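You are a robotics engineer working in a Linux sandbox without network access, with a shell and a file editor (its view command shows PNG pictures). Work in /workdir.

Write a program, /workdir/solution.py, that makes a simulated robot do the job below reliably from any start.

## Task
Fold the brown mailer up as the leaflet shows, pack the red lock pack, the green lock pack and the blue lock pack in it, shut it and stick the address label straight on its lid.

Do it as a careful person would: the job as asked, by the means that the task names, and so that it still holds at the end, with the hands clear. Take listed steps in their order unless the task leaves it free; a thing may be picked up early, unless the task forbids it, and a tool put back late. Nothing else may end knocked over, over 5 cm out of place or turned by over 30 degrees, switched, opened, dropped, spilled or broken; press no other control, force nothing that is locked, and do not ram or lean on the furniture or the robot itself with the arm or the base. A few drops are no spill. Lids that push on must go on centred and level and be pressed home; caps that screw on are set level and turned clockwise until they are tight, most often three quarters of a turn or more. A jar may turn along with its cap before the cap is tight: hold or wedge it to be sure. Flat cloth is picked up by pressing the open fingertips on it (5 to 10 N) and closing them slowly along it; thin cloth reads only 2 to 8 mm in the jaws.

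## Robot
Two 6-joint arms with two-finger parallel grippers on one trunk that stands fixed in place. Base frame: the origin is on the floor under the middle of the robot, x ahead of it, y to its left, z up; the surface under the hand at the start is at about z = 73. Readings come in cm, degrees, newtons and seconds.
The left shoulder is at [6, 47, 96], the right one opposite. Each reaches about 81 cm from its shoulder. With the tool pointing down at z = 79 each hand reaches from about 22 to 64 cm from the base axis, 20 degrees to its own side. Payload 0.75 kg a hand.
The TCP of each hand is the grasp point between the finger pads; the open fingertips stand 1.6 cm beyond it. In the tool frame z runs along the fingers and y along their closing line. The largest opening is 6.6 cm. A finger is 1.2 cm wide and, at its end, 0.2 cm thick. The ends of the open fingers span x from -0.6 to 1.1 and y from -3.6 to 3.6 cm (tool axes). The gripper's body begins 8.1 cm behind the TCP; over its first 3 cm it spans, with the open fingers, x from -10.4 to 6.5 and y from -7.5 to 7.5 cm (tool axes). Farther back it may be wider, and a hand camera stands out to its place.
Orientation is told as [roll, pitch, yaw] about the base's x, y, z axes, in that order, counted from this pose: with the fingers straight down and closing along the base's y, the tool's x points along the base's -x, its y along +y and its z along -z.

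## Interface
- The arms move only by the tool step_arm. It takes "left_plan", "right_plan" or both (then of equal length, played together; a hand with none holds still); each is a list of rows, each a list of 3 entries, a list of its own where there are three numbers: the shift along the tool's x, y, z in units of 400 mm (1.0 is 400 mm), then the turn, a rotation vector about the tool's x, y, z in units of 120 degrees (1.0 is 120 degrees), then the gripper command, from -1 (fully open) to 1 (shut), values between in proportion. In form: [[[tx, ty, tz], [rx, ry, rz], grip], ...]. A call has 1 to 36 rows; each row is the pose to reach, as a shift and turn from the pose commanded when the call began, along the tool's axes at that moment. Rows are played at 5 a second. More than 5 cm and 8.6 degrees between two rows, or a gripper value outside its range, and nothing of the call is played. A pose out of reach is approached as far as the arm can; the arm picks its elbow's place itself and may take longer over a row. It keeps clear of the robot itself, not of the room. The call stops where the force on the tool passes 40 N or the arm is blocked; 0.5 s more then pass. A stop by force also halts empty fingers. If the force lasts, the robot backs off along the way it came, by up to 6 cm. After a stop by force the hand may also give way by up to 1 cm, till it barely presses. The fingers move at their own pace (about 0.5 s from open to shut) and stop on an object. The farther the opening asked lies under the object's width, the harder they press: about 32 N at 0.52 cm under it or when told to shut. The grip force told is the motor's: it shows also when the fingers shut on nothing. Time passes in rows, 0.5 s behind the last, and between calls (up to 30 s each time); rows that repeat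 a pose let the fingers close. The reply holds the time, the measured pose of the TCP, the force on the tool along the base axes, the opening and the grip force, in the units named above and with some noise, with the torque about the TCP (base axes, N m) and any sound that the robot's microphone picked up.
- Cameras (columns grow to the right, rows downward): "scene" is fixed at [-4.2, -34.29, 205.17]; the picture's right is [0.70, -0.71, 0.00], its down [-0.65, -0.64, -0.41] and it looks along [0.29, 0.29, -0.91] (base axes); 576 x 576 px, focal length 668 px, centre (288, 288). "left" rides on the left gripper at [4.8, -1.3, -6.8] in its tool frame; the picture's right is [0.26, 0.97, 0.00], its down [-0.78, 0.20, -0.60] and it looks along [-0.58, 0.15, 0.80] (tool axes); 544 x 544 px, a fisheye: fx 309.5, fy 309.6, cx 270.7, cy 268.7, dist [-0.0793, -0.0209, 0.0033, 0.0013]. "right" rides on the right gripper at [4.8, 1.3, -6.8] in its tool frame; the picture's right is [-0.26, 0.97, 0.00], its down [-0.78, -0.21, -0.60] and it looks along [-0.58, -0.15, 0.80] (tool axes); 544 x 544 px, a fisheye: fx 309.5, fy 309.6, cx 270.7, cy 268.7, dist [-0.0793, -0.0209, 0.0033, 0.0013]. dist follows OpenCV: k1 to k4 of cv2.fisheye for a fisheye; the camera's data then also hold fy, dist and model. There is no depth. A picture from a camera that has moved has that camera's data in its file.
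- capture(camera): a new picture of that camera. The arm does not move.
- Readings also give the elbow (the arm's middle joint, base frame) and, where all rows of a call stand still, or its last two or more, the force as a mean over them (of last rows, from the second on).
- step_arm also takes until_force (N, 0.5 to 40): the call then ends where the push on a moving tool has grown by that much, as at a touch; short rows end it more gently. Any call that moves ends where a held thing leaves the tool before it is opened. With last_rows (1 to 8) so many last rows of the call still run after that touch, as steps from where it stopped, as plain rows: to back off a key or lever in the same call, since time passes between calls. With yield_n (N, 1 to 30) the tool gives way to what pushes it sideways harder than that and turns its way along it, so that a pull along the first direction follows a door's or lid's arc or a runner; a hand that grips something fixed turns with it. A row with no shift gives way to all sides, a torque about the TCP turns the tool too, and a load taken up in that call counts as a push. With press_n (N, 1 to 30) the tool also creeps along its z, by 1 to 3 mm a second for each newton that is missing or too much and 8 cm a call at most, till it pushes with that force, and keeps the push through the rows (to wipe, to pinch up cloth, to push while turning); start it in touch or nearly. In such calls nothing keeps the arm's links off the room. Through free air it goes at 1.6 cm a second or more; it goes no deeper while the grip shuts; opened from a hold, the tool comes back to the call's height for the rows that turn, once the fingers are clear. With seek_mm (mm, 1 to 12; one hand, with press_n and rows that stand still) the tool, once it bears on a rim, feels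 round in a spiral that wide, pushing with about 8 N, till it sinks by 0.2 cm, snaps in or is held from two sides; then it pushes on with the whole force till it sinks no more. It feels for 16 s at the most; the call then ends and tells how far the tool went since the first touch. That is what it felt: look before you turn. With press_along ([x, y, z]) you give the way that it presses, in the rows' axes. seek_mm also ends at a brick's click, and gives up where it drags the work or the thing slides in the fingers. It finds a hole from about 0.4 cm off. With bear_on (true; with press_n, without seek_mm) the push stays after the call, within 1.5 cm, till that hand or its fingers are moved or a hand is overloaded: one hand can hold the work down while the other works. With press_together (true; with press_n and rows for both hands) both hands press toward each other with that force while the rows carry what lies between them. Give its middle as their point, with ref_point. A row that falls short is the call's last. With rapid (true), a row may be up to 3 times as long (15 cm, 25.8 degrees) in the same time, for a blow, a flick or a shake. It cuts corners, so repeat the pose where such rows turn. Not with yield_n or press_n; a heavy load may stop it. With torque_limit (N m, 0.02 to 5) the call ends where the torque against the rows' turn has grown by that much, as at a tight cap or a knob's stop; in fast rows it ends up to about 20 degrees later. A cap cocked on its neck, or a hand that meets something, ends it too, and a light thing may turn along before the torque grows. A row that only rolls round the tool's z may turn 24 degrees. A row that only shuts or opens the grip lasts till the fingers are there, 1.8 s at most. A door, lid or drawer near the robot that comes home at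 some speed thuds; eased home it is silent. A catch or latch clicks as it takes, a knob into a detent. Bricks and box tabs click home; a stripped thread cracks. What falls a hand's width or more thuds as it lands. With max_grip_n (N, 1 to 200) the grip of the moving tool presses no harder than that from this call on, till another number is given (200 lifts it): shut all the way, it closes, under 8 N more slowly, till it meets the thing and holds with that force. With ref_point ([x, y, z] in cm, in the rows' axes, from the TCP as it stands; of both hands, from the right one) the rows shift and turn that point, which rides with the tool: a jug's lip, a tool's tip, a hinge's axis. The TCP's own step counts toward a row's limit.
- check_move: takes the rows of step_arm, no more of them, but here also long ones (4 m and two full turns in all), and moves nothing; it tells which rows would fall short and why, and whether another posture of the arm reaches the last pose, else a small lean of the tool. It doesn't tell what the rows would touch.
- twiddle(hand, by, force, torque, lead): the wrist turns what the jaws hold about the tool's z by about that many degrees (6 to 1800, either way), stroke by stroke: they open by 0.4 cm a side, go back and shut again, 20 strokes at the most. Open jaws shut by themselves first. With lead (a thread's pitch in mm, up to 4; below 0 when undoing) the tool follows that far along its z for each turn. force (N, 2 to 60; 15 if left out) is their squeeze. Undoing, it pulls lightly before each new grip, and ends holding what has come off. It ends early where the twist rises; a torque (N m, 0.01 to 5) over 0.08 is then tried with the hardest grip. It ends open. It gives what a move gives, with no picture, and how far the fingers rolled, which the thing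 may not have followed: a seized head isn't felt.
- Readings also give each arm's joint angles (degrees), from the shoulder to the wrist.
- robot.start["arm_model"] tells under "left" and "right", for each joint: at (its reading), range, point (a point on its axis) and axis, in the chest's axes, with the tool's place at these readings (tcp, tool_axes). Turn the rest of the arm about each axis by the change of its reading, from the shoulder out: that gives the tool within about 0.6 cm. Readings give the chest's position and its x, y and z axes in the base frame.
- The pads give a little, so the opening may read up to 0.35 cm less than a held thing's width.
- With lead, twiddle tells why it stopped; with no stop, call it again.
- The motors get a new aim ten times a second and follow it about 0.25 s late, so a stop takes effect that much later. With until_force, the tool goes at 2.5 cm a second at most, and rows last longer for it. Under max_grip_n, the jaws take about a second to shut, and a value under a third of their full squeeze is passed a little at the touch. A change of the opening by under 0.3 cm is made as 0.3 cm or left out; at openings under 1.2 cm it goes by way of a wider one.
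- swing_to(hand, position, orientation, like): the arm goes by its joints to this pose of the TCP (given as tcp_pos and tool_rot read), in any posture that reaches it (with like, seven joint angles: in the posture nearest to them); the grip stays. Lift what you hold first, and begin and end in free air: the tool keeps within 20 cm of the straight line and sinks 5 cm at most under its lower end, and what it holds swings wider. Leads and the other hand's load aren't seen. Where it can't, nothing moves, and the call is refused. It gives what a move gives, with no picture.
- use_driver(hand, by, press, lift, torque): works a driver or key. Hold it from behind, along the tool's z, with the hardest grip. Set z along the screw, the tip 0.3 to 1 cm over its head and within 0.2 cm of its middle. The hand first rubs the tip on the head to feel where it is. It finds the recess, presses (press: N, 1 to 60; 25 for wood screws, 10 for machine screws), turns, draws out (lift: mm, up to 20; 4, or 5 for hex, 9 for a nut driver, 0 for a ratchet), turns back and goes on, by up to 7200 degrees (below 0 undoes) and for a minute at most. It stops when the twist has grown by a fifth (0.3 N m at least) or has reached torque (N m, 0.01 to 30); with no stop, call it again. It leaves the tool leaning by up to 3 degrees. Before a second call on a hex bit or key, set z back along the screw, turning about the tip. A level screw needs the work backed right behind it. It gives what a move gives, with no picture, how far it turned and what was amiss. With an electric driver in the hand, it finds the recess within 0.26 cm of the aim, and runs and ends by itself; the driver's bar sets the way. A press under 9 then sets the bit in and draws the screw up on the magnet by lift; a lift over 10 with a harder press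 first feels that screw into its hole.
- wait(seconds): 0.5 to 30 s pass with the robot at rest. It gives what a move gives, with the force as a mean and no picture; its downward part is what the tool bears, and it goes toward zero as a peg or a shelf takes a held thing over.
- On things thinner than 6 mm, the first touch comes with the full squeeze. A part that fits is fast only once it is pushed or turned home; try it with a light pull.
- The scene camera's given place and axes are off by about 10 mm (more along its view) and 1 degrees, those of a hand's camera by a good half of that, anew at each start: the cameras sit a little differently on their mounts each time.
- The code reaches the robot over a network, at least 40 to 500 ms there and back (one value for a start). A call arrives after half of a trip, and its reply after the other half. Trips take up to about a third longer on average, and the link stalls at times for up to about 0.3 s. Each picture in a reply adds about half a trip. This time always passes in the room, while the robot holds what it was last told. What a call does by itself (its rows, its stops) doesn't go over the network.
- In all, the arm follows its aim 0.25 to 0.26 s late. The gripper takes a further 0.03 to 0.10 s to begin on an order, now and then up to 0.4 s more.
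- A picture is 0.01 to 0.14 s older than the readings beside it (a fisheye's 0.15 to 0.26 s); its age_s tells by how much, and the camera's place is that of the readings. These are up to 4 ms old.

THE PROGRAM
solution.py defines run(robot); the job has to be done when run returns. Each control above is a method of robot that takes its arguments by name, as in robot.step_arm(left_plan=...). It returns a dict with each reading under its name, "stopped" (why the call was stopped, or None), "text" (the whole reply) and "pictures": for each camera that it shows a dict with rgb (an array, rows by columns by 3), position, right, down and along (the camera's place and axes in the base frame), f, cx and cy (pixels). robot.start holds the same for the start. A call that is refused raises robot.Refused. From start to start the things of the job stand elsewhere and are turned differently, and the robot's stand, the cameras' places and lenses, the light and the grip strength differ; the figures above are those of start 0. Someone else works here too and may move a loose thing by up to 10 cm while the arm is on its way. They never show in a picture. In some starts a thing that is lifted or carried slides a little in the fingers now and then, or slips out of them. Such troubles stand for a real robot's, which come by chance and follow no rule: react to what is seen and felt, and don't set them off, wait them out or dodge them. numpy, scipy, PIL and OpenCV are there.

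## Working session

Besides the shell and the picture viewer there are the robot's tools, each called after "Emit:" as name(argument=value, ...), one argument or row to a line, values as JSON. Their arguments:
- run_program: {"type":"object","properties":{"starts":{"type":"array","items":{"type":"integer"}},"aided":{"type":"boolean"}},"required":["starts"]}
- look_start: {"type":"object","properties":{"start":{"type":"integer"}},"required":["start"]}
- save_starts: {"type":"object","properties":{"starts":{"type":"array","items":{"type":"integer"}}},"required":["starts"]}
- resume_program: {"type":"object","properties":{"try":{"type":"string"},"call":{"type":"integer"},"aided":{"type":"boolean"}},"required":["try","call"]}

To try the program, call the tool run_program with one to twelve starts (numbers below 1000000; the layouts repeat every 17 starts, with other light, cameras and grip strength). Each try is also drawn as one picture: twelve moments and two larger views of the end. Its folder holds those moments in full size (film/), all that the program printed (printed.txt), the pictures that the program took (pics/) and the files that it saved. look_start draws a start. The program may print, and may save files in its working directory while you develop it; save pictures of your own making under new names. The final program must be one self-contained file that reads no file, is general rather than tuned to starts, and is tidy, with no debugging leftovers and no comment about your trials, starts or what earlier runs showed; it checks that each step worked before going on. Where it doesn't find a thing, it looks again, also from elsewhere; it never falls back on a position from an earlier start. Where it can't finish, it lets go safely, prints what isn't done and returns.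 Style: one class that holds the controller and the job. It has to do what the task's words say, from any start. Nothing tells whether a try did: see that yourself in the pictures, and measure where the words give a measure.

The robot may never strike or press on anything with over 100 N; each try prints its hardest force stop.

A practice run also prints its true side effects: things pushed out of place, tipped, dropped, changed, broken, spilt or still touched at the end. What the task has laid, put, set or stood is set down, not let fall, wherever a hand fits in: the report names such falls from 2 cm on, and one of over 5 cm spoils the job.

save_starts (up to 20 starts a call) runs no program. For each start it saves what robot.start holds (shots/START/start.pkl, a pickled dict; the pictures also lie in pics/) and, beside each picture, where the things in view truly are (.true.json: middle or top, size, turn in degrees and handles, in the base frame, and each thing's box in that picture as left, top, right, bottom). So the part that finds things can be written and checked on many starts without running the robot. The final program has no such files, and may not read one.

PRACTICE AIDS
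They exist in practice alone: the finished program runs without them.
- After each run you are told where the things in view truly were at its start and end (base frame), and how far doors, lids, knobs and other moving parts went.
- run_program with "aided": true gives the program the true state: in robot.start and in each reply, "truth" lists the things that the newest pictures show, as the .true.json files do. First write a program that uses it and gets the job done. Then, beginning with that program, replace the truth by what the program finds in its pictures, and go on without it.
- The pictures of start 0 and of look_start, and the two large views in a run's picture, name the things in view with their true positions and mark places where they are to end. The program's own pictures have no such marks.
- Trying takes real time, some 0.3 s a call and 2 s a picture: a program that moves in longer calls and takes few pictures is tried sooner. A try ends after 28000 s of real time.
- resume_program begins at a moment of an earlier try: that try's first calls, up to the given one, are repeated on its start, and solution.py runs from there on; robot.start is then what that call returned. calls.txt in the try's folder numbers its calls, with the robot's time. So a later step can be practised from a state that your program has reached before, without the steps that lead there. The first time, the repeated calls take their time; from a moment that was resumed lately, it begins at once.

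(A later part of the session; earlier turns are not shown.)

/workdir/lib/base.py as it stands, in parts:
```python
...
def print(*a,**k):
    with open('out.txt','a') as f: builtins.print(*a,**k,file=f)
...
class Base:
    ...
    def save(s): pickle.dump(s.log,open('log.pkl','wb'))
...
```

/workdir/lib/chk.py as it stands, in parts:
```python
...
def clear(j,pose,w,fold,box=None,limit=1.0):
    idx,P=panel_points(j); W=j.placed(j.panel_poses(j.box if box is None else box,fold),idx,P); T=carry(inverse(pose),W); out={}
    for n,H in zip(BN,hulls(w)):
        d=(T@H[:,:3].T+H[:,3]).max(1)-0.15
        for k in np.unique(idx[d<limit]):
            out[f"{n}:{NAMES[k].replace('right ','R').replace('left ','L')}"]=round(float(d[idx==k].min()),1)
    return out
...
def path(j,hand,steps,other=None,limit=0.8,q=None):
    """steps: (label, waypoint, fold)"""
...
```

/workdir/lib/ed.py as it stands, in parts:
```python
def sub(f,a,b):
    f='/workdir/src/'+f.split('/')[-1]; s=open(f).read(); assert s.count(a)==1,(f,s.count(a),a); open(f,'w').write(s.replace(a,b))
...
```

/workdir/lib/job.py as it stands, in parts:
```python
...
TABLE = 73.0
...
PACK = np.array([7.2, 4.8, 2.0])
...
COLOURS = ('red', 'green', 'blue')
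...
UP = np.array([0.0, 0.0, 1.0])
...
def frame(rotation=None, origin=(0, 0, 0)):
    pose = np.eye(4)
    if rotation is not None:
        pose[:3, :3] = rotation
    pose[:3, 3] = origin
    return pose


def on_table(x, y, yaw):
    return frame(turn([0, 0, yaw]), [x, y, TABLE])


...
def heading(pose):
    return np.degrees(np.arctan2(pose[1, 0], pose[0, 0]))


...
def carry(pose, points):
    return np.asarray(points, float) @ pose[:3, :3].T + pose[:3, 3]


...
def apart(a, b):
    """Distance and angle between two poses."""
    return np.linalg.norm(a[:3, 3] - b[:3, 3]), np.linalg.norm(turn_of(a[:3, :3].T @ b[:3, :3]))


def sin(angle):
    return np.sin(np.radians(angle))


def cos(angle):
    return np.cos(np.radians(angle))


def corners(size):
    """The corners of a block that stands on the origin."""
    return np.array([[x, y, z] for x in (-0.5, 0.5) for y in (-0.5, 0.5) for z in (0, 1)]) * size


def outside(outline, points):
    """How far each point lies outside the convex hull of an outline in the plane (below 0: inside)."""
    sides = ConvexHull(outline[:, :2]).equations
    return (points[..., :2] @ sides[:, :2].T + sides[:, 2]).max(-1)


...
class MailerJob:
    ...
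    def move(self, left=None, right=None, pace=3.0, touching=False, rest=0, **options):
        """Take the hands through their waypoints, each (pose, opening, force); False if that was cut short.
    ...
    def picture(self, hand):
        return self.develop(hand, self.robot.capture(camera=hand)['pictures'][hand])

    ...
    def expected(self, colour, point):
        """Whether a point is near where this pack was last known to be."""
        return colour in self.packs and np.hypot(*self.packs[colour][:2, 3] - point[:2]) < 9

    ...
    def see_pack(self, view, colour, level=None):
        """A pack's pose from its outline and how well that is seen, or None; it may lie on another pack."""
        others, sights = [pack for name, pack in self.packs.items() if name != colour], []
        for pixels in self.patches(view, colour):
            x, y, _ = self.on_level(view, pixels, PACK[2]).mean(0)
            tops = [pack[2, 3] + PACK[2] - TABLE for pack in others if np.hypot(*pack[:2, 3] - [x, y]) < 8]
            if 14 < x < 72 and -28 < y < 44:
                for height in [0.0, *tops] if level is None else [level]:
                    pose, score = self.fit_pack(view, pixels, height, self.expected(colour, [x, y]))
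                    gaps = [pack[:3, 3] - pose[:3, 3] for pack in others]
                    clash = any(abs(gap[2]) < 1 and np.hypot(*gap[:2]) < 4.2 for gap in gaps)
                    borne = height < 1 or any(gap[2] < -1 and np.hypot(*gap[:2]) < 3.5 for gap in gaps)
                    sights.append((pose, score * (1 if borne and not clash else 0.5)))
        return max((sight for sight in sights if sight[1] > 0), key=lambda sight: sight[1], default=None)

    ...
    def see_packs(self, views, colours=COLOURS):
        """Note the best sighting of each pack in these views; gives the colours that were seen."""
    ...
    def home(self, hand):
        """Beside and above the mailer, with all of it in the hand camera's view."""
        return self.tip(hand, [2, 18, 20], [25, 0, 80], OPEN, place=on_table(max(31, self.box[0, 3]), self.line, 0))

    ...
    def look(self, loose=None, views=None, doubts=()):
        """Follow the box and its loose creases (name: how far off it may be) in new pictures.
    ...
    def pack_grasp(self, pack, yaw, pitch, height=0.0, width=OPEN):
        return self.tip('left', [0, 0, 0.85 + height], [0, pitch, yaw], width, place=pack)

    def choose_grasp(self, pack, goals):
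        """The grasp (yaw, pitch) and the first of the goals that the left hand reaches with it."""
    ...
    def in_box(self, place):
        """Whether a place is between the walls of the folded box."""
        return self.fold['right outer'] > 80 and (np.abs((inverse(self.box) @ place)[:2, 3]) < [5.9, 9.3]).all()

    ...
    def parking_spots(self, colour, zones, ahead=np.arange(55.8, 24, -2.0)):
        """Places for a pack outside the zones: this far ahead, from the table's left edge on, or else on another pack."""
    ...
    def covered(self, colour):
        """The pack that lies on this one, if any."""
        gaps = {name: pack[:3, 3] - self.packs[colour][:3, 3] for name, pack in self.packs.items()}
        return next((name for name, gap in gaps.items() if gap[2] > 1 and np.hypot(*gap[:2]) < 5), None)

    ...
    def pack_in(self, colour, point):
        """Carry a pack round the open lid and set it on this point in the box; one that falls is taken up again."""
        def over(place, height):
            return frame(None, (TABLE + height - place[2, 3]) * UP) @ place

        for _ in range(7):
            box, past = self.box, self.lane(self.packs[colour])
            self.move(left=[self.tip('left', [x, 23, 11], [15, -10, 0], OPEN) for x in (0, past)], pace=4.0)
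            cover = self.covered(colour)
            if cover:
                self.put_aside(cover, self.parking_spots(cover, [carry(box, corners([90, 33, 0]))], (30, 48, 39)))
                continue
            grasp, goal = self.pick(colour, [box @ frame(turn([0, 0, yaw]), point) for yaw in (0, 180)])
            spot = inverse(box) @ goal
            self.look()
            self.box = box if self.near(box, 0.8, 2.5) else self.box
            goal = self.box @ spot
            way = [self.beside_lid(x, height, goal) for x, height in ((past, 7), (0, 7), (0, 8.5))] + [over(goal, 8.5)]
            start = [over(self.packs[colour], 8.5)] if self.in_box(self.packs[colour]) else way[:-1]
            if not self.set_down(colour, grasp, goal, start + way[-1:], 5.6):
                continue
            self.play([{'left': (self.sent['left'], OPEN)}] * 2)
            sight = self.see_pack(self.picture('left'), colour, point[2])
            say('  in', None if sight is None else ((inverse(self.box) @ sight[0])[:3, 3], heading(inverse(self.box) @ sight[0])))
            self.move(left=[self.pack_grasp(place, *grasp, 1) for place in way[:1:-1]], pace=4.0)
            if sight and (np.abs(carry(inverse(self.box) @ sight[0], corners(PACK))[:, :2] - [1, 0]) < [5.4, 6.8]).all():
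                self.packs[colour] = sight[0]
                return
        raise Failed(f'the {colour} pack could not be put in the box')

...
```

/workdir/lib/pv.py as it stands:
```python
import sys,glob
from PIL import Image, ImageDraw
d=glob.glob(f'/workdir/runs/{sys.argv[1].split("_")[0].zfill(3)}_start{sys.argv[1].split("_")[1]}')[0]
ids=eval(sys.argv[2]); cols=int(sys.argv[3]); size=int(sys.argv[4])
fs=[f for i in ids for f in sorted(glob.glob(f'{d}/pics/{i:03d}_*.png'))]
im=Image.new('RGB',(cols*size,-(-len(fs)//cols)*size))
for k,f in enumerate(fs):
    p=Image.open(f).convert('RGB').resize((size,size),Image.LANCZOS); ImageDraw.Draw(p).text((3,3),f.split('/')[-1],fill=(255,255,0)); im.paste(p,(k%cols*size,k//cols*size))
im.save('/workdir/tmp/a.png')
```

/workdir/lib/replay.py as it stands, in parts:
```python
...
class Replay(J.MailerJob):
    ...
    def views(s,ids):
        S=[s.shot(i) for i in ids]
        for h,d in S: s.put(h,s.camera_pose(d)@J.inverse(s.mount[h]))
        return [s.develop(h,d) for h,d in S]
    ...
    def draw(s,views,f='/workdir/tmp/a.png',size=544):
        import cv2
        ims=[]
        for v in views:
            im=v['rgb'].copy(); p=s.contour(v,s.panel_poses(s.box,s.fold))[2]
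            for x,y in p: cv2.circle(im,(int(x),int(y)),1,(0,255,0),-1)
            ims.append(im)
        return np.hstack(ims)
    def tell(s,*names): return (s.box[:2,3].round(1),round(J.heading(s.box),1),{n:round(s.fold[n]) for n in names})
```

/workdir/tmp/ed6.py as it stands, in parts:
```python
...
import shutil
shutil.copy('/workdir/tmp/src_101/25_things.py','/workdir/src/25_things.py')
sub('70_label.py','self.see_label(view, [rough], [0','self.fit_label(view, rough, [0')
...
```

```bash
cd /workdir; ls runs | grep -E "^07[5-7]|^107_start128"; sed -n 276,296p runs/107_start128/calls.txt | cut -c1-260; ls runs/107_start128; ls runs/107_start128/pics | grep png | sed -n 40,75p | tr '\n' ' '; grep -n "def park" -A14 src/*.py; grep -n "def tip\b\|def tip(" -A12 src/*.py
```

```text
075_start4
076_start4
077_start4
107_start128
276 650.3 s step_arm
277 651.7 s step_arm
278 653.3 s step_arm
279 656.2 s step_arm
280 656.3 s capture
281 660.5 s step_arm
282 665.9 s step_arm
283 667.8 s step_arm
284 670.6 s step_arm
285 677.9 s step_arm
286 679.9 s step_arm
287 683.4 s step_arm
288 683.5 s capture
289 688.2 s step_arm
290 694.9 s step_arm
291 697.1 s step_arm
292 699.2 s step_arm
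293 702.2 s step_arm
294 704.4 s step_arm
295 707.2 s step_arm
296 708.7 s step_arm
calls.txt
film
film.png
pics
printed.txt
solution.py
193_left.png 194_right.png 201_left.png 202_right.png 203_left.png 229_left.png 230_right.png 231_left.png 238_left.png 239_right.png 252_left.png 253_right.png 264_left.png 265_right.png 276_left.png 277_right.png 278_left.png 292_left.png 293_right.png 298_left.png 317_left.png 318_right.png 324_right.png 333_right.png 348_right.png 352_left.png 353_right.png 356_left.png 365_left.png 375_left.png 384_left.png 393_left.png 403_left.png 412_left.png 419_right.png 430_left.png src/30_hands.py:8:    def park(self, *hands):
src/30_hands.py-9-        self.move(**{hand: self.home(hand) for hand in hands or SIDE}, pace=4.0, rest=1)
src/30_hands.py-10-
src/30_hands.py-11-    def rise(self, hand, height=4.0, width=None):
src/30_hands.py-12-        self.move(**{hand: self.shifted(hand, height * UP, width)}, touching=True)
src/30_hands.py-13-
src/30_hands.py-14-    def hand_points(self, pose, width=OPEN):
src/30_hands.py-15-        """Points all over a hand at this pose."""
src/30_hands.py-16-        shares = np.linspace(0, 1, 5)[:, None, None, None]
src/30_hands.py-17-        return carry(pose, np.concatenate([(block[:, None] * shares + block[None] * (1 - shares)).reshape(-1, 3)
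src/30_hands.py-18-                                           for block in self.hand_blocks(width)]))
src/30_hands.py-19-
src/30_hands.py-20-    def strain(self, hand, pose, width=OPEN, margin=2.6):
src/30_hands.py-21-        """How far a pose lies out of the arm's easy reach or too near the platform, in cm."""
src/30_hands.py-22-        joints = self.solve(hand, pose)
--
src/40_packs.py:135:    def parking_spots(self, colour, zones, ahead=np.arange(55.8, 24, -2.0)):
src/40_packs.py-136-        """Places for a pack outside the zones: this far ahead, from the table's left edge on, or else on another pack."""
src/40_packs.py-137-        places = (on_table(x, y, 0) for x in ahead for y in np.arange(self.leftmost, 0, -0.5))
src/40_packs.py-138-        spots = list(islice((place for place in places if min(self.clearance(place, zones, colour)) > 0.1), 4))
src/40_packs.py-139-        piles = [frame(None, PACK[2] * UP) @ pack for name, pack in self.packs.items()
src/40_packs.py-140-                 if name != colour and self.clearance(pack, zones, name)[0] > -0.5 and self.covered(name) in (None, colour)]
src/40_packs.py-141-        piles.sort(key=lambda pile: 10 * pile[2, 3] - pile[1, 3] + 5 * max(0, pile[0, 3] - 58))
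src/40_packs.py-142-        return [spot @ frame(turn([0, 0, yaw])) for spot in spots or piles[:1] for yaw in (0, 180)]
src/40_packs.py-143-
src/40_packs.py-144-    def covered(self, colour):
src/40_packs.py-145-        """The pack that lies on this one, if any."""
src/40_packs.py-146-        gaps = {name: pack[:3, 3] - self.packs[colour][:3, 3] for name, pack in self.packs.items()}
src/40_packs.py-147-        return next((name for name, gap in gaps.items() if gap[2] > 1 and np.hypot(*gap[:2]) < 5), None)
src/40_packs.py-148-
src/40_packs.py-149-    def lane(self, place):
src/10_motion.py:249:    def tip(self, hand, point, angles, width=0.0, finger=0, place=None, force=(0, 0, 0)):
src/10_motion.py-250-        """The waypoint that puts a fingertip on a point of the box frame (Y toward this hand's side).
src/10_motion.py-251-
src/10_motion.py-252-        The angles are the wrist's lean toward its own side, its lean ahead and its spin. Finger -1
src/10_motion.py-253-        is the one on the hand's own side at no spin, 1 the other, 0 the middle between them.
src/10_motion.py-254-        """
src/10_motion.py-255-        s = -SIDE[hand]
src/10_motion.py-256-        rotation = Rotation.from_euler('XYZ', np.multiply(angles, [s, 1, s]), degrees=True).as_matrix() @ DOWN
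src/10_motion.py-257-        end = [0.25, s * finger * (width / 2 + 0.1), 1.6]
src/10_motion.py-258-        pose = frame(rotation, np.array(point, float) * [1, -s, 1] - rotation @ end)
src/10_motion.py-259-        place = self.box if place is None else place
src/10_motion.py-260-        return place @ pose, width, place[:3, :3] @ np.multiply(force, [1, -s, 1])
src/10_motion.py-261-
```

```bash
cd /workdir && for r in 075_start4 077_start4; do echo == $r; grep -n -i -E "fold_left_ears|left back ear|stop|FORCE" runs/$r/printed.txt | cut -c1-200 | head -20; done; sed -n 1,12p runs/107_start128/printed.txt | cut -c1-200; grep -n capture runs/107_start128/calls.txt | sed -n 38,56p | tr '\n' ';'; python3 lib/pv.py 107_128 "[278,292,293,356]" 2 544
```

```text
== 075_start4
== 077_start4
Stopped, as the green pack could not be picked up. Not done: packing it, shutting it, labelling it.
161:161 364.4 s capture;167:167 380.6 s capture;168:168 380.7 s capture;169:169 381.2 s capture;192:192 453.0 s capture;193:193 453.2 s capture;194:194 454.1 s capture;200:200 468.1 s capture;201:201 468.3 s capture;213:213 492.1 s capture;214:214 492.3 s capture;224:224 518.3 s capture;225:225 518.5 s capture;235:235 544.5 s capture;236:236 544.7 s capture;237:237 545.0 s capture;250:250 587.8 s capture;251:251 588.0 s capture;256:256 601.8 s capture;
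```

View /workdir/tmp/a.png

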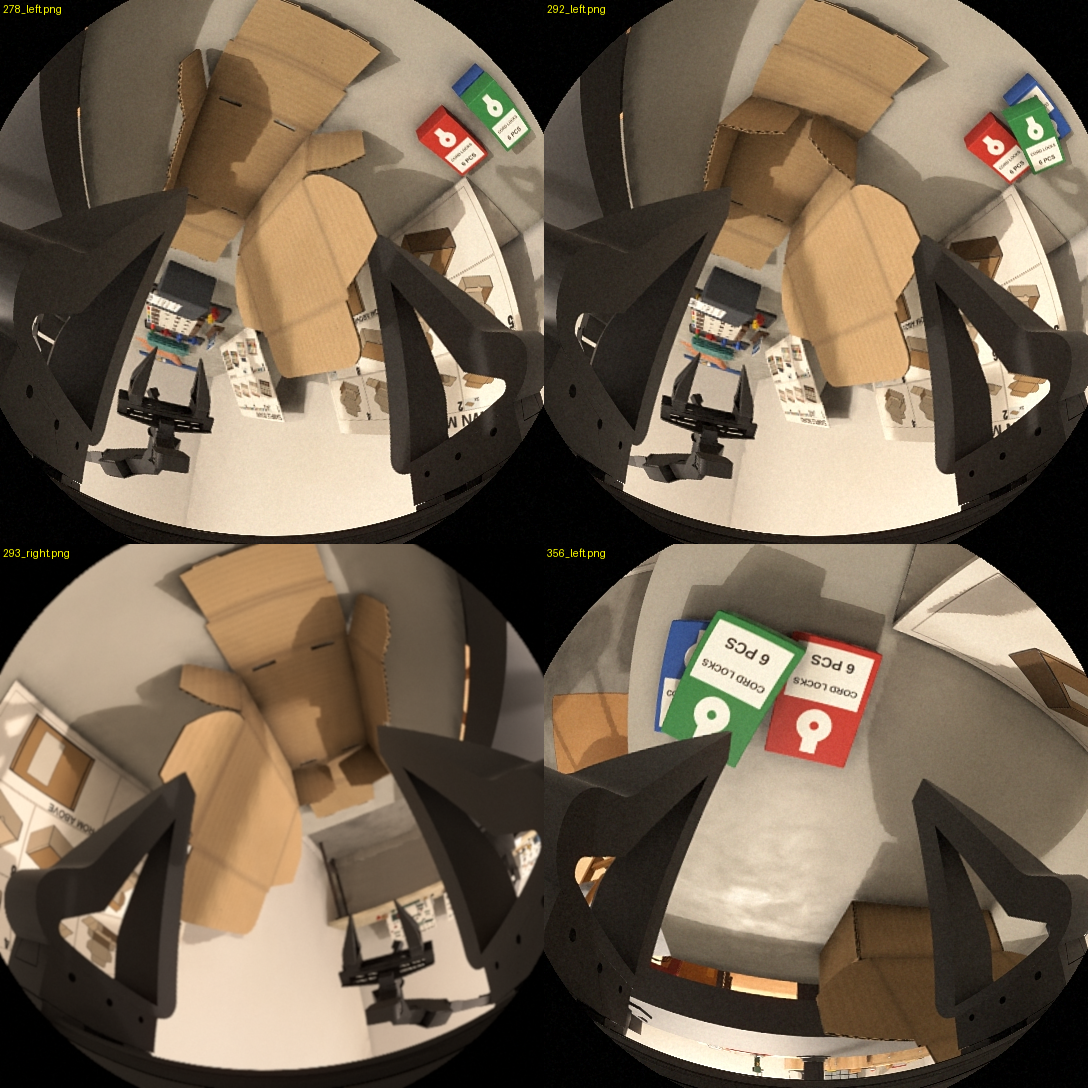

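```bash
cd /workdir && cat > tmp/r15.py <<'E'
import sys; sys.path.insert(0,'/workdir/lib')
from replay import *
from job import *
j=Replay('107_128')
j.line=1.0
j.fold.update({'front':88,'back':86,'lid':-27,'left wing':15,'left back ear':-35,'right back ear':-35,'left front ear':-15,'right front ear':-15,'left inner':15,'right inner':15})
j.box=on_table(37.5,1,0)
V=j.views([276,277])
j.look({'back':20,'lid':30,'left back ear':45,'right back ear':45,'left inner':10,'right inner':10,'front':10,'left wing':10},V)
print(j.tell('back','lid','left back ear','left front ear','left inner'))
print(j.home('left')[0][:3,3], j.offset)
import cv2
cv2.imwrite('/workdir/tmp/c.png',j.draw(V)[...,::-1])
E
python3 tmp/r15.py 2>&1 | tail -5; python3 - <<'E'
from PIL import Image
import glob
fs=sorted(glob.glob('/workdir/runs/107_start128/film/*'))
print(fs)
a=Image.open('/workdir/start0/pics/000_scene.png'); print(a.size)
E
```

```text
   fit False 0.85 [37.45  0.26] -28
(array([37.4,  0.3]), np.float64(-2.8), {'back': 88, 'lid': -28, 'left back ear': -43, 'left front ear': -15, 'left inner': 16})
[39.49 19.45 94.55] {'left': array([-1.83,  0.78, -1.22,  5.  ,  2.22,  2.77]), 'right': array([ 0.71,  0.56, -0.77, -3.1 ,  1.24, -1.26])}
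['/workdir/runs/107_start128/film/00_0s.png', '/workdir/runs/107_start128/film/01_31s.png', '/workdir/runs/107_start128/film/02_75s.png', '/workdir/runs/107_start128/film/03_106s.png', '/workdir/runs/107_start128/film/04_140s.png', '/workdir/runs/107_start128/film/05_201s.png', '/workdir/runs/107_start128/film/06_258s.png', '/workdir/runs/107_start128/film/07_372s.png', '/workdir/runs/107_start128/film/08_463s.png', '/workdir/runs/107_start128/film/09_576s.png', '/workdir/runs/107_start128/film/10_797s.png', '/workdir/runs/107_start128/film/11_867s.png']
(576, 576)
```

View /workdir/runs/107_start128/film.png

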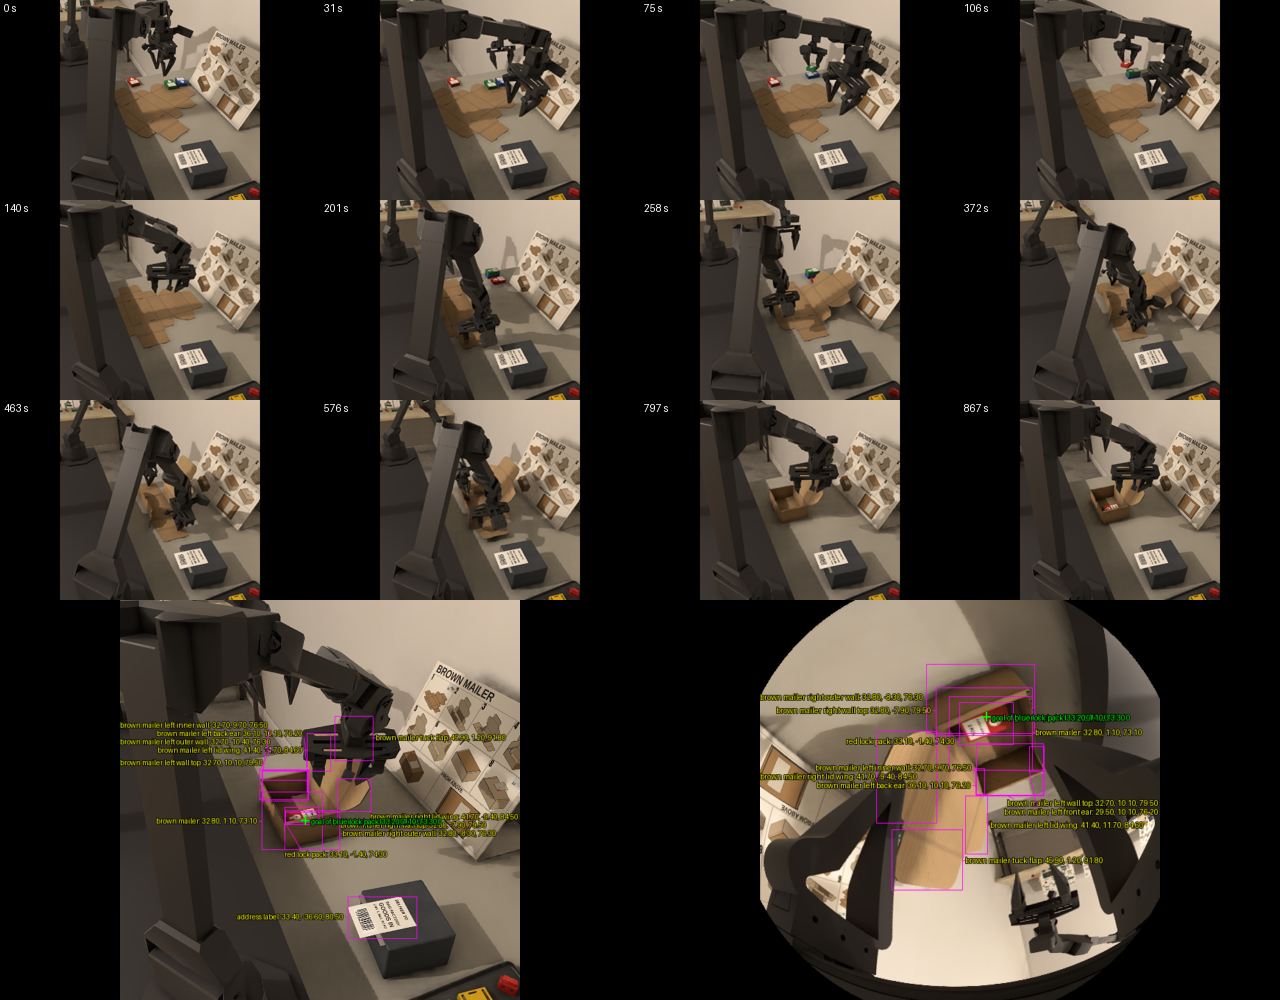

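```bash
cd /workdir && python3 - <<'E'
from PIL import Image
d='/workdir/runs/107_start128/'
ims=[Image.open(d+'film/01_31s.png'),Image.open(d+'film/04_140s.png'),Image.open(d+'film/06_258s.png')]
print(ims[0].size); s=ims[0].size[0]/200
out=Image.new('RGB',(1500,1000))
for k,(im,b) in enumerate(zip(ims,[(70,20,180,130),(60,20,170,130),(20,30,130,140)])):
    out.paste(im.crop([int(v*s) for v in b]).resize((500,500),Image.LANCZOS),(500*k,0))
for k,(f,b) in enumerate([('278_left',(60,330,260,530)),('293_right',(290,340,490,540))]):
    out.paste(Image.open(d+f'pics/{f}.png').crop(b).resize((500,500),Image.LANCZOS),(500*k,500))
out.paste(Image.open('start0/pics/000_scene.png').resize((500,500)),(1000,500))
out=out.point(lambda v:int(255*(v/255)**0.6))
out.save('tmp/b.png')
E
```

```text
(640, 400)
```

View /workdir/tmp/b.png

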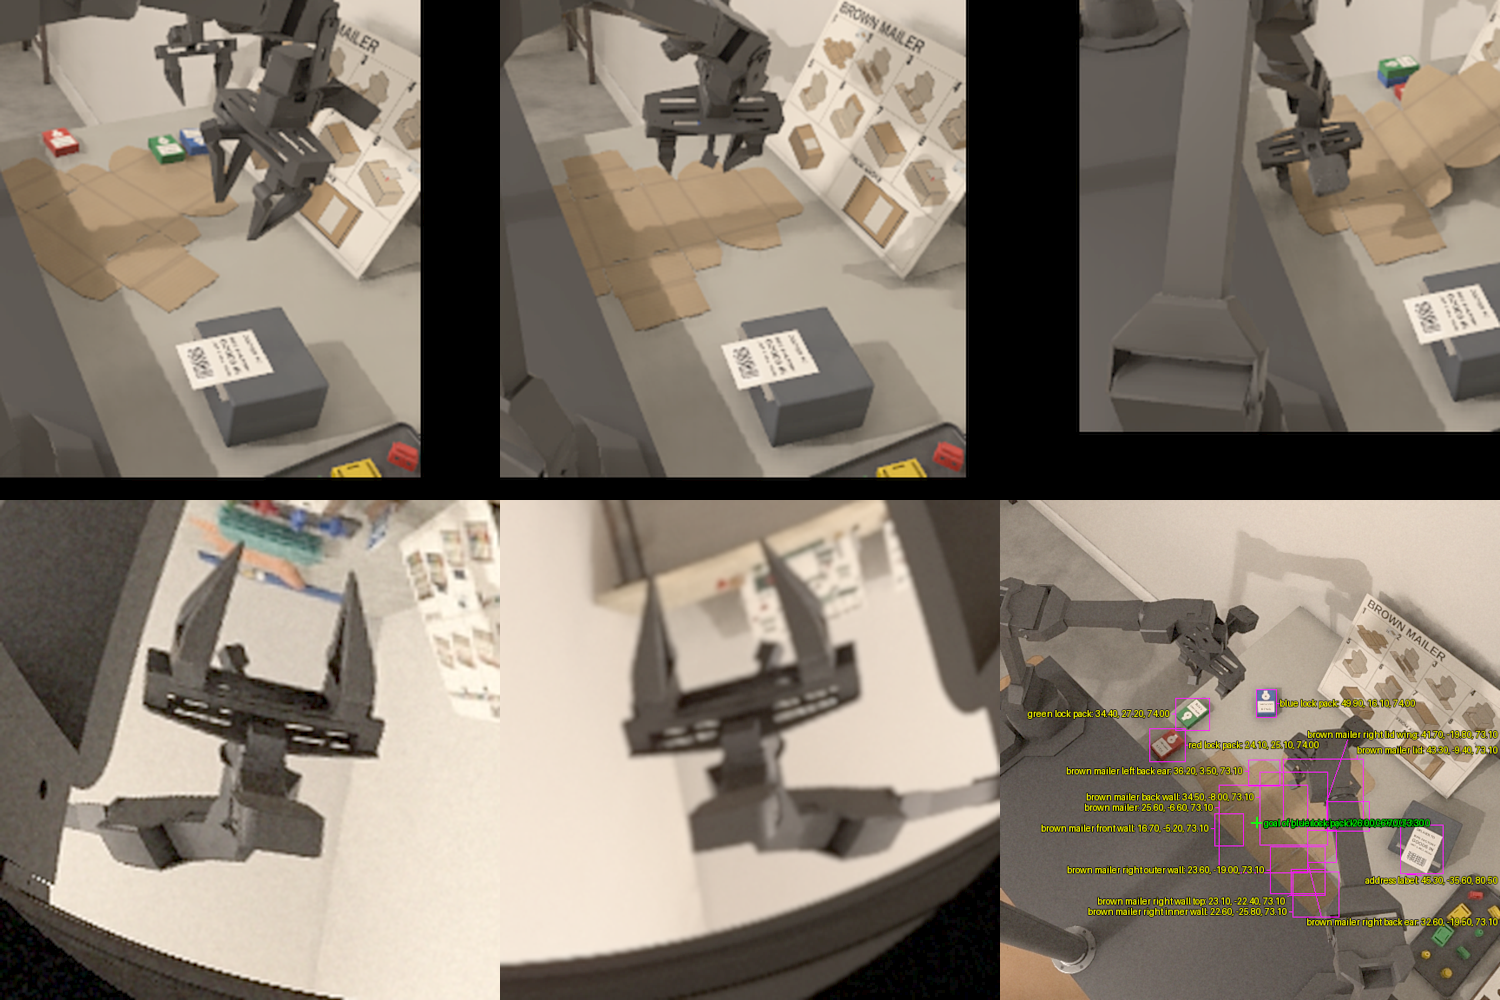

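```bash
cd /workdir && python3 - <<'E'
import sys; sys.path.insert(0,'lib')
from ed import *
sub('src/25_things.py',"""        others, sights = [pack for name, pack in self.packs.items() if name != colour], []
""","""        others, sights = [pack for name, pack in self.packs.items() if name != colour], []
        last = self.packs[colour][2, 3] - TABLE if colour in self.packs else 0.0
""")
sub('src/25_things.py',"""            if 14 < x < 72 and -28 < y < 44:
                for height in [0.0, *tops] if level is None else [level]:""","""            piled = [last] if last > 1 and self.expected(colour, [x, y]) else []
            if 14 < x < 72 and -28 < y < 44:
                for height in {0.0, *tops, *piled} if level is None else [level]:""")
sub('src/25_things.py',"""borne = height < 1 or any(""","""borne = height < 1 or height in piled or any(""")
sub('src/40_packs.py',"""        \"\"\"The pack that lies on this one, if any.\"\"\"
        gaps = {name: pack[:3, 3] - self.packs[colour][:3, 3] for name, pack in self.packs.items()}
        return next((name for name, gap in gaps.items() if gap[2] > 1 and np.hypot(*gap[:2]) < 5), None)
""","""        \"\"\"The pack that lies on this one or over a place where a finger takes it, if any.\"\"\"
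        pack = self.packs[colour]
        spots = carry(pack, [[x, y, 0] for x, ys in ((-2, [0]), (2, [0]), (-1, [-3.3, 3.3]), (1, [-3.3, 3.3])) for y in ys])
        return next((name for name, other in self.packs.items()
                     if other[2, 3] > pack[2, 3] + 1 and outside(carry(other, corners(PACK)), spots).min() < 0), None)

    def check_piles(self, colour):
        \"\"\"Look again at the packs on top of the piles beside this one, as they may have slid.\"\"\"
        pack = self.packs[colour]
        tops = [name for name, other in self.packs.items() if other[2, 3] > pack[2, 3] + 1 and 5 < apart(other, pack)[0] < 12
                and not self.covered(name) and not self.in_box(other)]
        if tops and not self.covered(colour):
            self.move(left=self.pack_grasp(pack, *self.choose_grasp(pack, [pack])[0], 8), pace=4.0, rest=2)
            self.see_packs([self.picture('left')], tops)
""")
sub('src/40_packs.py',"""            cover = self.covered(colour)
""","""            self.check_piles(colour)
            cover = self.covered(colour)
""")
E
./mk.sh; cat > tmp/r16.py <<'E'
import sys; sys.path.insert(0,'/workdir/lib')
from replay import *
from job import *
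j=Replay('107_128'); j.line=1.0; j.leftmost=26.2
j.box=on_table(32,1,0); j.fold.update({'right outer':90,'left outer':90,'back':89,'front':90,'lid':-25})
def nominal():
    j.packs={'red':on_table(55.8,19,0),'blue':on_table(55.8,26,0),'green':frame(None,2*UP)@on_table(55.8,26,0)}
show=lambda: {c:(p[:3,3].round(1).tolist(),round(heading(p))) for c,p in j.packs.items()}
nominal(); print('nominal covers',[j.covered(c) for c in COLOURS])
moves=[]; j.move=lambda **k: moves.append(k['left'][0][:3,3]); j.picture=lambda h:j.views([356])[0]
j.check_piles('red'); print(moves,show(),[j.covered(c) for c in COLOURS])
print('spots',[s[:3,3] for s in j.parking_spots('green',[carry(j.box,corners([90,33,0]))],(30,48,39))][:2])
for c in ('green','blue'): moves.clear(); j.check_piles(c); print(c,'looks',len(moves))
nominal()
for i in (356,365,375,384,393,403,412,435,437,439,441,443):
    s=j.see_pack(j.views([i])[0],'green'); 
    if s: j.packs['green']=s[0]
    print(i,None if s is None else (s[0][:3,3],round(s[1])))
# a pack believed on a pile that lies on the table
for i in (356,365,375,412):
    nominal(); j.packs['red']=frame(None,2*UP)@j.packs['red']
    s=j.see_pack(j.views([i])[0],'red'); print('red thought high',i,None if s is None else (s[0][:3,3],round(s[1])))
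# the cover test against the former rule, for packs stacked with any offset and turn
rng=np.random.default_rng(0); miss=0
for _ in range(3000):
    r,a=rng.uniform(0,4.5),rng.uniform(0,360)
    j.packs={'red':on_table(50,20,0),'green':frame(None,2*UP)@on_table(50+r*cos(a),20+r*sin(a),rng.uniform(0,180))}
    miss+=j.covered('red') is None
print('missed covers',miss)
E
python3 tmp/r16.py 2>&1 | tail -28
```

```text
nominal covers [None, None, 'green']
[array([55.55, 19.  , 83.45])] {'red': ([55.8, 19.0, 73.0], 0), 'blue': ([55.8, 26.0, 73.0], 0), 'green': ([56.1, 23.6, 75.0], 163)} ['green', None, 'green']
spots [array([30. , 26.2, 73. ]), array([30. , 26.2, 73. ])]
green looks 0
blue looks 0
356 (array([56.07, 23.62, 75.  ]), 66)
365 (array([56.46, 23.55, 75.  ]), 75)
375 (array([57.58, 22.83, 75.  ]), 104)
384 (array([58.64, 21.44, 75.  ]), 97)
393 (array([60.08, 20.39, 75.  ]), 90)
403 (array([61.59, 20.06, 75.  ]), 86)
412 (array([63.56, 18.59, 75.  ]), 85)
435 (array([59.9, 22.1, 75. ]), 92)
437 (array([59.69, 22.12, 75.  ]), 109)
439 (array([59.71, 22.07, 75.  ]), 101)
441 (array([59.63, 22.11, 75.  ]), 113)
443 (array([59.7 , 22.03, 75.  ]), 100)
red thought high 356 (array([56.02, 18.73, 73.  ]), 89)
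red thought high 365 (array([56.27, 18.68, 73.  ]), 95)
red thought high 375 (array([57.29, 17.8 , 73.  ]), 102)
red thought high 412 (array([59.07, 16.66, 73.  ]), 81)
missed covers 3
```

```bash
cd /workdir && python3 - <<'E'
import sys; sys.path.insert(0,'lib')
from ed import *
sub('src/40_packs.py',"and 5 < apart(other, pack)[0] < 12","and apart(other, pack)[0] < 12")
E
./mk.sh; python3 tmp/r16.py 2>&1 | sed -n 1,5p; python3 final.py; python3 -m py_compile solution.py && echo ok; diff tmp/sol_106.py solution.py; cp solution.py tmp/sol_108.py; rm -rf tmp/src_108; cp -r src tmp/src_108
```

```text
nominal covers [None, None, 'green']
[array([55.55, 19.  , 83.45])] {'red': ([55.8, 19.0, 73.0], 0), 'blue': ([55.8, 26.0, 73.0], 0), 'green': ([56.1, 23.6, 75.0], 163)} ['green', None, 'green']
spots [array([30. , 26.2, 73. ]), array([30. , 26.2, 73. ])]
green looks 0
blue looks 0
ok
787a788
>         last = self.packs[colour][2, 3] - TABLE if colour in self.packs else 0.0
790a792
>             piled = [last] if last > 1 and self.expected(colour, [x, y]) else []
792c794
<                 for height in [0.0, *tops] if level is None else [level]:
---
>                 for height in {0.0, *tops, *piled} if level is None else [level]:
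796c798
<                     borne = height < 1 or any(gap[2] < -1 and np.hypot(*gap[:2]) < 3.5 for gap in gaps)
---
>                     borne = height < 1 or height in piled or any(gap[2] < -1 and np.hypot(*gap[:2]) < 3.5 for gap in gaps)
1163,1165c1165,1178
<         """The pack that lies on this one, if any."""
<         gaps = {name: pack[:3, 3] - self.packs[colour][:3, 3] for name, pack in self.packs.items()}
<         return next((name for name, gap in gaps.items() if gap[2] > 1 and np.hypot(*gap[:2]) < 5), None)
---
>         """The pack that lies on this one or over a place where a finger takes it, if any."""
>         pack = self.packs[colour]
>         spots = carry(pack, [[x, y, 0] for x, ys in ((-2, [0]), (2, [0]), (-1, [-3.3, 3.3]), (1, [-3.3, 3.3])) for y in ys])
>         return next((name for name, other in self.packs.items()
>                      if other[2, 3] > pack[2, 3] + 1 and outside(carry(other, corners(PACK)), spots).min() < 0), None)
> 
>     def check_piles(self, colour):
>         """Look again at the packs on top of the piles beside this one, as they may have slid."""
>         pack = self.packs[colour]
>         tops = [name for name, other in self.packs.items() if other[2, 3] > pack[2, 3] + 1 and apart(other, pack)[0] < 12
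>                 and not self.covered(name) and not self.in_box(other)]
>         if tops and not self.covered(colour):
>             self.move(left=self.pack_grasp(pack, *self.choose_grasp(pack, [pack])[0], 8), pace=4.0, rest=2)
>             self.see_packs([self.picture('left')], tops)
1241a1255
>             self.check_piles(colour)
1426a1441
>         ahead -= low * back * max(0, -45 - angle) / 2  # keeps the gripper's body off the parked packs
```

Emit:
run_program(
  starts=[128,134,135,136,137,138,139,140,141,142,143,145],
)

```text
start 128: the program ran to its end; ended at 1127 s after 486 calls; force stops 0; side effects: none; picture: runs/109_start128/film.png
truly, at the start (base frame, cm): brown mailer middle [30.3, 0.9, 73.2], turned -68.0 degrees; red lock pack middle [32.4, 25.9, 74.0], turned 6.0 degrees; brown mailer inside top [30.6, 1.0, 73.3], turned -68.0 degrees; green lock pack middle [50.2, 15.8, 74.3], turned -3.0 degrees; blue lock pack middle [57.0, 16.5, 74.2], turned 172.0 degrees; address label middle [33.4, -36.6, 80.5], turned -97.0 degrees; brown mailer right outer wall middle [35.0, -10.7, 73.2], turned to -0.0 degrees (shut 90.0, open 0.0); brown mailer right wall top middle [36.3, -13.9, 73.2], turned to -0.0 degrees (shut 90.0, open 0.0); brown mailer left lid wing middle [42.9, 17.5, 73.1], turned to 0.0 degrees (shut 90.0, open 0.0); brown mailer right inner wall middle [37.7, -17.1, 73.2], turned to -0.0 degrees (shut 90.0, open 0.0); brown mailer right front ear middle [26.4, -13.3, 73.2], turned to -0.0 degrees (shut 90.0, open 0.0); brown mailer right back ear middle [42.9, -6.5, 73.2], turned to -0.0 degrees (shut 90.0, open 0.0); brown mailer left back ear middle [34.1, 15.0, 73.2], turned to 0.0 degrees (shut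 90.0, open 0.0); brown mailer front wall middle [21.9, -2.6, 73.1], turned to 0.0 degrees (shut 90.0, open 0.0); brown mailer back wall middle [38.7, 4.3, 73.2], turned to 0.0 degrees (shut 90.0, open 0.0); brown mailer lid middle [46.9, 7.7, 73.1], turned to -0.0 degrees (shut 90.0, open 0.0)
truly, at the end (base frame, cm): brown mailer middle [39.8, 1.4, 73.1], turned -91.0 degrees; address label middle [39.7, -1.4, 79.4], turned -92.0 degrees; brown mailer right wall top middle [39.7, -7.6, 79.5], turned to 82.2 degrees (shut 90.0, open 0.0); brown mailer left wall top middle [39.9, 10.4, 79.5], turned to 82.0 degrees (shut 90.0, open 0.0); brown mailer right outer wall middle [39.7, -8.0, 76.3], turned to 89.6 degrees (shut 90.0, open 0.0); brown mailer left outer wall middle [39.9, 10.7, 76.3], turned to 89.6 degrees (shut 90.0, open 0.0); brown mailer left lid wing middle [40.0, 9.4, 76.9], turned to 93.7 degrees (shut 90.0, open 0.0); brown mailer right inner wall middle [39.7, -7.2, 76.4], turned to 97.1 degrees (shut 90.0, open 0.0); brown mailer right lid wing middle [39.8, -6.3, 76.9], turned to 103.1 degrees (shut 90.0, open 0.0); brown mailer left inner wall middle [39.9, 10.0, 76.4], turned to 97.2 degrees (shut 90.0, open 0.0); brown mailer left front ear middle [36.6, 10.4, 76.2], turned to 89.5 degrees (shut 90.0, open 0.0); brown mailer lid middle [39.9, 1.4, 79.2], turned to 91.5 degrees (shut 90.0, open 0.0); brown mailer back wall middle [45.7, 1.3, 76.3], turned to 90.8 degrees (shut 90.0, open 0.0); brown mailer tuck flap middle [34.2, 1.5, 76.2], turned to 88.1 degrees (shut 90.0, open 0.0); brown mailer front wall middle [33.9, 1.5, 76.3], turned to 89.6 degrees (shut 90.0, open 0.0); label feeder middle [37.2, -37.1, 76.7], turned -97.0 degrees
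truly, parts that move: brown mailer right outer wall turns from 90 (shut) to 0 (open) degrees: -0 at the start, -0.3 to 90.4 on the way, 89.6 at the end; brown mailer right wall top turns from 90 (shut) to 0 (open) degrees: -0 at the start, -0.6 to 97.9 on the way, 82.2 at the end; brown mailer left lid wing turns from 90 (shut) to 0 (open) degrees: 0 at the start, 0 to 172 on the way, 93.7 at the end; brown mailer right inner wall turns from 90 (shut) to 0 (open) degrees: -0 at the start, -0 to 110.6 on the way, 97.1 at the end; brown mailer right front ear turns from 90 (shut) to 0 (open) degrees: -0 at the start, -46.6 to 153.9 on the way, 89.5 at the end; brown mailer right back ear turns from 90 (shut) to 0 (open) degrees: -0 at the start, -48.1 to 138.3 on the way, 89.5 at the end; brown mailer left back ear turns from 90 (shut) to 0 (open) degrees: 0 at the start, -78.8 to 145.1 on the way, 89.5 at the end; brown mailer front wall turns from 90 (shut) to 0 (open) degrees: 0 at the start, 0 to 151.5 on the way, 89.6 at the end
The mailer is folded, packed, shut and labelled.

start 134: the program ran to its end; ended at 1214 s after 535 calls; force stops 3, the hardest at 40 N; side effects: none; picture: runs/109_start134/film.png
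truly, at the start (base frame, cm): brown mailer middle [31.3, -6.9, 73.1], turned -68.0 degrees; red lock pack middle [26.6, 17.4, 74.2], turned 4.0 degrees; brown mailer inside top [31.7, -6.7, 73.3], turned -68.0 degrees; green lock pack middle [45.6, 18.6, 74.0], turned 179.0 degrees; blue lock pack middle [56.3, 17.9, 74.0], turned 160.0 degrees; address label middle [40.1, -35.3, 80.5], turned -99.0 degrees; brown mailer right outer wall middle [35.9, -18.5, 73.1], turned to 0.0 degrees (shut 90.0, open 0.0); brown mailer right wall top middle [37.2, -21.7, 73.1], turned to 0.0 degrees (shut 90.0, open 0.0); brown mailer right inner wall middle [38.5, -24.9, 73.1], turned to 0.0 degrees (shut 90.0, open 0.0); brown mailer right back ear middle [43.9, -14.4, 73.1], turned to 0.0 degrees (shut 90.0, open 0.0); brown mailer right front ear middle [27.3, -21.0, 73.2], turned to -0.0 degrees (shut 90.0, open 0.0); label feeder middle [43.9, -35.9, 76.7], turned -99.0 degrees; brown mailer left back ear middle [35.3, 7.2, 73.1], turned to 0.0 degrees (shut 90.0, open 0.0); brown mailer back wall middle [39.7, -3.5, 73.1], turned to 0.0 degrees (shut 90.0, open 0.0); brown mailer left wall top middle [25.4, 8.0, 73.1], turned to -0.0 degrees (shut 90.0, open 0.0); brown mailer left inner wall middle [24.1, 11.1, 73.1], turned to 0.0 degrees (shut 90.0, open 0.0)
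truly, at the end (base frame, cm): brown mailer middle [39.4, -1.5, 73.1], turned -90.0 degrees; address label middle [39.7, -4.6, 79.4], turned -90.0 degrees; brown mailer right wall top middle [39.4, -10.5, 79.5], turned to 82.6 degrees (shut 90.0, open 0.0); brown mailer left wall top middle [39.4, 7.5, 79.5], turned to 80.7 degrees (shut 90.0, open 0.0); brown mailer right outer wall middle [39.4, -10.8, 76.3], turned to 89.6 degrees (shut 90.0, open 0.0); brown mailer right inner wall middle [39.4, -10.1, 76.4], turned to 96.7 degrees (shut 90.0, open 0.0); brown mailer right lid wing middle [39.5, -9.2, 76.9], turned to 103.0 degrees (shut 90.0, open 0.0); brown mailer left outer wall middle [39.4, 7.9, 76.3], turned to 89.6 degrees (shut 90.0, open 0.0); brown mailer left lid wing middle [39.5, 6.6, 76.9], turned to 93.4 degrees (shut 90.0, open 0.0); brown mailer left inner wall middle [39.4, 7.2, 76.5], turned to 98.5 degrees (shut 90.0, open 0.0); brown mailer left front ear middle [36.1, 7.5, 76.2], turned to 89.5 degrees (shut 90.0, open 0.0); brown mailer lid middle [39.4, -1.5, 79.2], turned to 91.5 degrees (shut 90.0, open 0.0); label feeder middle [43.9, -35.9, 76.7], turned -99.0 degrees; brown mailer back wall middle [45.2, -1.5, 76.3], turned to 90.8 degrees (shut 90.0, open 0.0); brown mailer tuck flap middle [33.8, -1.5, 76.2], turned to 88.1 degrees (shut 90.0, open 0.0); brown mailer front wall middle [33.5, -1.5, 76.3], turned to 89.5 degrees (shut 90.0, open 0.0)
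truly, parts that move: brown mailer right outer wall turns from 90 (shut) to 0 (open) degrees: 0 at the start, -2.3 to 90.4 on the way, 89.6 at the end; brown mailer right wall top turns from 90 (shut) to 0 (open) degrees: 0 at the start, -3.1 to 97.9 on the way, 82.6 at the end; brown mailer right inner wall turns from 90 (shut) to 0 (open) degrees: 0 at the start, 0 to 109.4 on the way, 96.7 at the end; brown mailer right back ear turns from 90 (shut) to 0 (open) degrees: 0 at the start, -54.1 to 134.8 on the way, 89.5 at the end; brown mailer right front ear turns from 90 (shut) to 0 (open) degrees: -0 at the start, -63.1 to 155.6 on the way, 89.5 at the end; brown mailer left back ear turns from 90 (shut) to 0 (open) degrees: 0 at the start, -78.8 to 148.2 on the way, 89.5 at the end; brown mailer back wall turns from 90 (shut) to 0 (open) degrees: 0 at the start, -0.1 to 136.7 on the way, 90.8 at the end; brown mailer left wall top turns from 90 (shut) to 0 (open) degrees: -0 at the start, -0.3 to 95 on the way, 80.7 at the end
The mailer is folded, packed, shut and labelled.

start 135: the program ran to its end; ended at 1068 s after 433 calls; force stops 1, the hardest at 42 N; side effects: none; picture: runs/109_start135/film.png
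truly, at the start (base frame, cm): brown mailer middle [30.2, -8.4, 73.1], turned -96.0 degrees; red lock pack middle [26.3, 25.1, 74.0], turned 130.0 degrees; brown mailer inside top [30.6, -8.4, 73.3], turned -96.0 degrees; green lock pack middle [51.6, 20.4, 74.0], turned 109.0 degrees; blue lock pack middle [37.6, 21.4, 74.0], turned 167.0 degrees; address label middle [44.9, -34.2, 80.5], turned -113.0 degrees; brown mailer left inner wall middle [32.4, 10.9, 73.1], turned to 0.0 degrees (shut 90.0, open 0.0); brown mailer right outer wall middle [28.8, -20.8, 73.1], turned to -0.0 degrees (shut 90.0, open 0.0); brown mailer left wall top middle [32.0, 7.5, 73.1], turned to 0.0 degrees (shut 90.0, open 0.0); brown mailer right back ear middle [37.8, -20.9, 73.1], turned to 0.0 degrees (shut 90.0, open 0.0); brown mailer back wall middle [39.2, -9.4, 73.1], turned to -0.0 degrees (shut 90.0, open 0.0); brown mailer right wall top middle [28.5, -24.2, 73.1], turned to 0.0 degrees (shut 90.0, open 0.0); brown mailer left outer wall middle [31.6, 4.1, 73.1], turned to -0.0 degrees (shut 90.0, open 0.0); brown mailer right front ear middle [20.1, -18.9, 73.1], turned to -0.0 degrees (shut 90.0, open 0.0); brown mailer front wall middle [21.3, -7.4, 73.1], turned to 0.0 degrees (shut 90.0, open 0.0); brown mailer right inner wall middle [28.1, -27.6, 73.1], turned to 0.0 degrees (shut 90.0, open 0.0)
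truly, at the end (base frame, cm): brown mailer middle [39.8, 0.5, 73.1], turned -90.0 degrees; address label middle [40.1, -2.3, 79.4], turned -91.0 degrees; brown mailer right wall top middle [39.9, -8.5, 79.5], turned to 80.7 degrees (shut 90.0, open 0.0); brown mailer left wall top middle [39.8, 9.5, 79.5], turned to 80.4 degrees (shut 90.0, open 0.0); brown mailer right outer wall middle [39.9, -8.8, 76.3], turned to 89.6 degrees (shut 90.0, open 0.0); brown mailer right inner wall middle [39.9, -8.1, 76.5], turned to 98.6 degrees (shut 90.0, open 0.0); brown mailer right lid wing middle [40.0, -7.2, 76.9], turned to 103.1 degrees (shut 90.0, open 0.0); brown mailer left outer wall middle [39.8, 9.9, 76.3], turned to 89.6 degrees (shut 90.0, open 0.0); brown mailer left lid wing middle [39.9, 8.5, 76.9], turned to 94.1 degrees (shut 90.0, open 0.0); brown mailer left inner wall middle [39.8, 9.1, 76.5], turned to 98.8 degrees (shut 90.0, open 0.0); brown mailer left front ear middle [36.5, 9.5, 76.2], turned to 89.5 degrees (shut 90.0, open 0.0); brown mailer lid middle [39.9, 0.5, 79.2], turned to 91.5 degrees (shut 90.0, open 0.0); brown mailer back wall middle [45.7, 0.5, 76.3], turned to 90.8 degrees (shut 90.0, open 0.0); brown mailer tuck flap middle [34.2, 0.5, 76.2], turned to 88.1 degrees (shut 90.0, open 0.0); brown mailer front wall middle [33.9, 0.5, 76.3], turned to 89.6 degrees (shut 90.0, open 0.0); label feeder middle [48.4, -35.7, 76.7], turned -113.0 degrees
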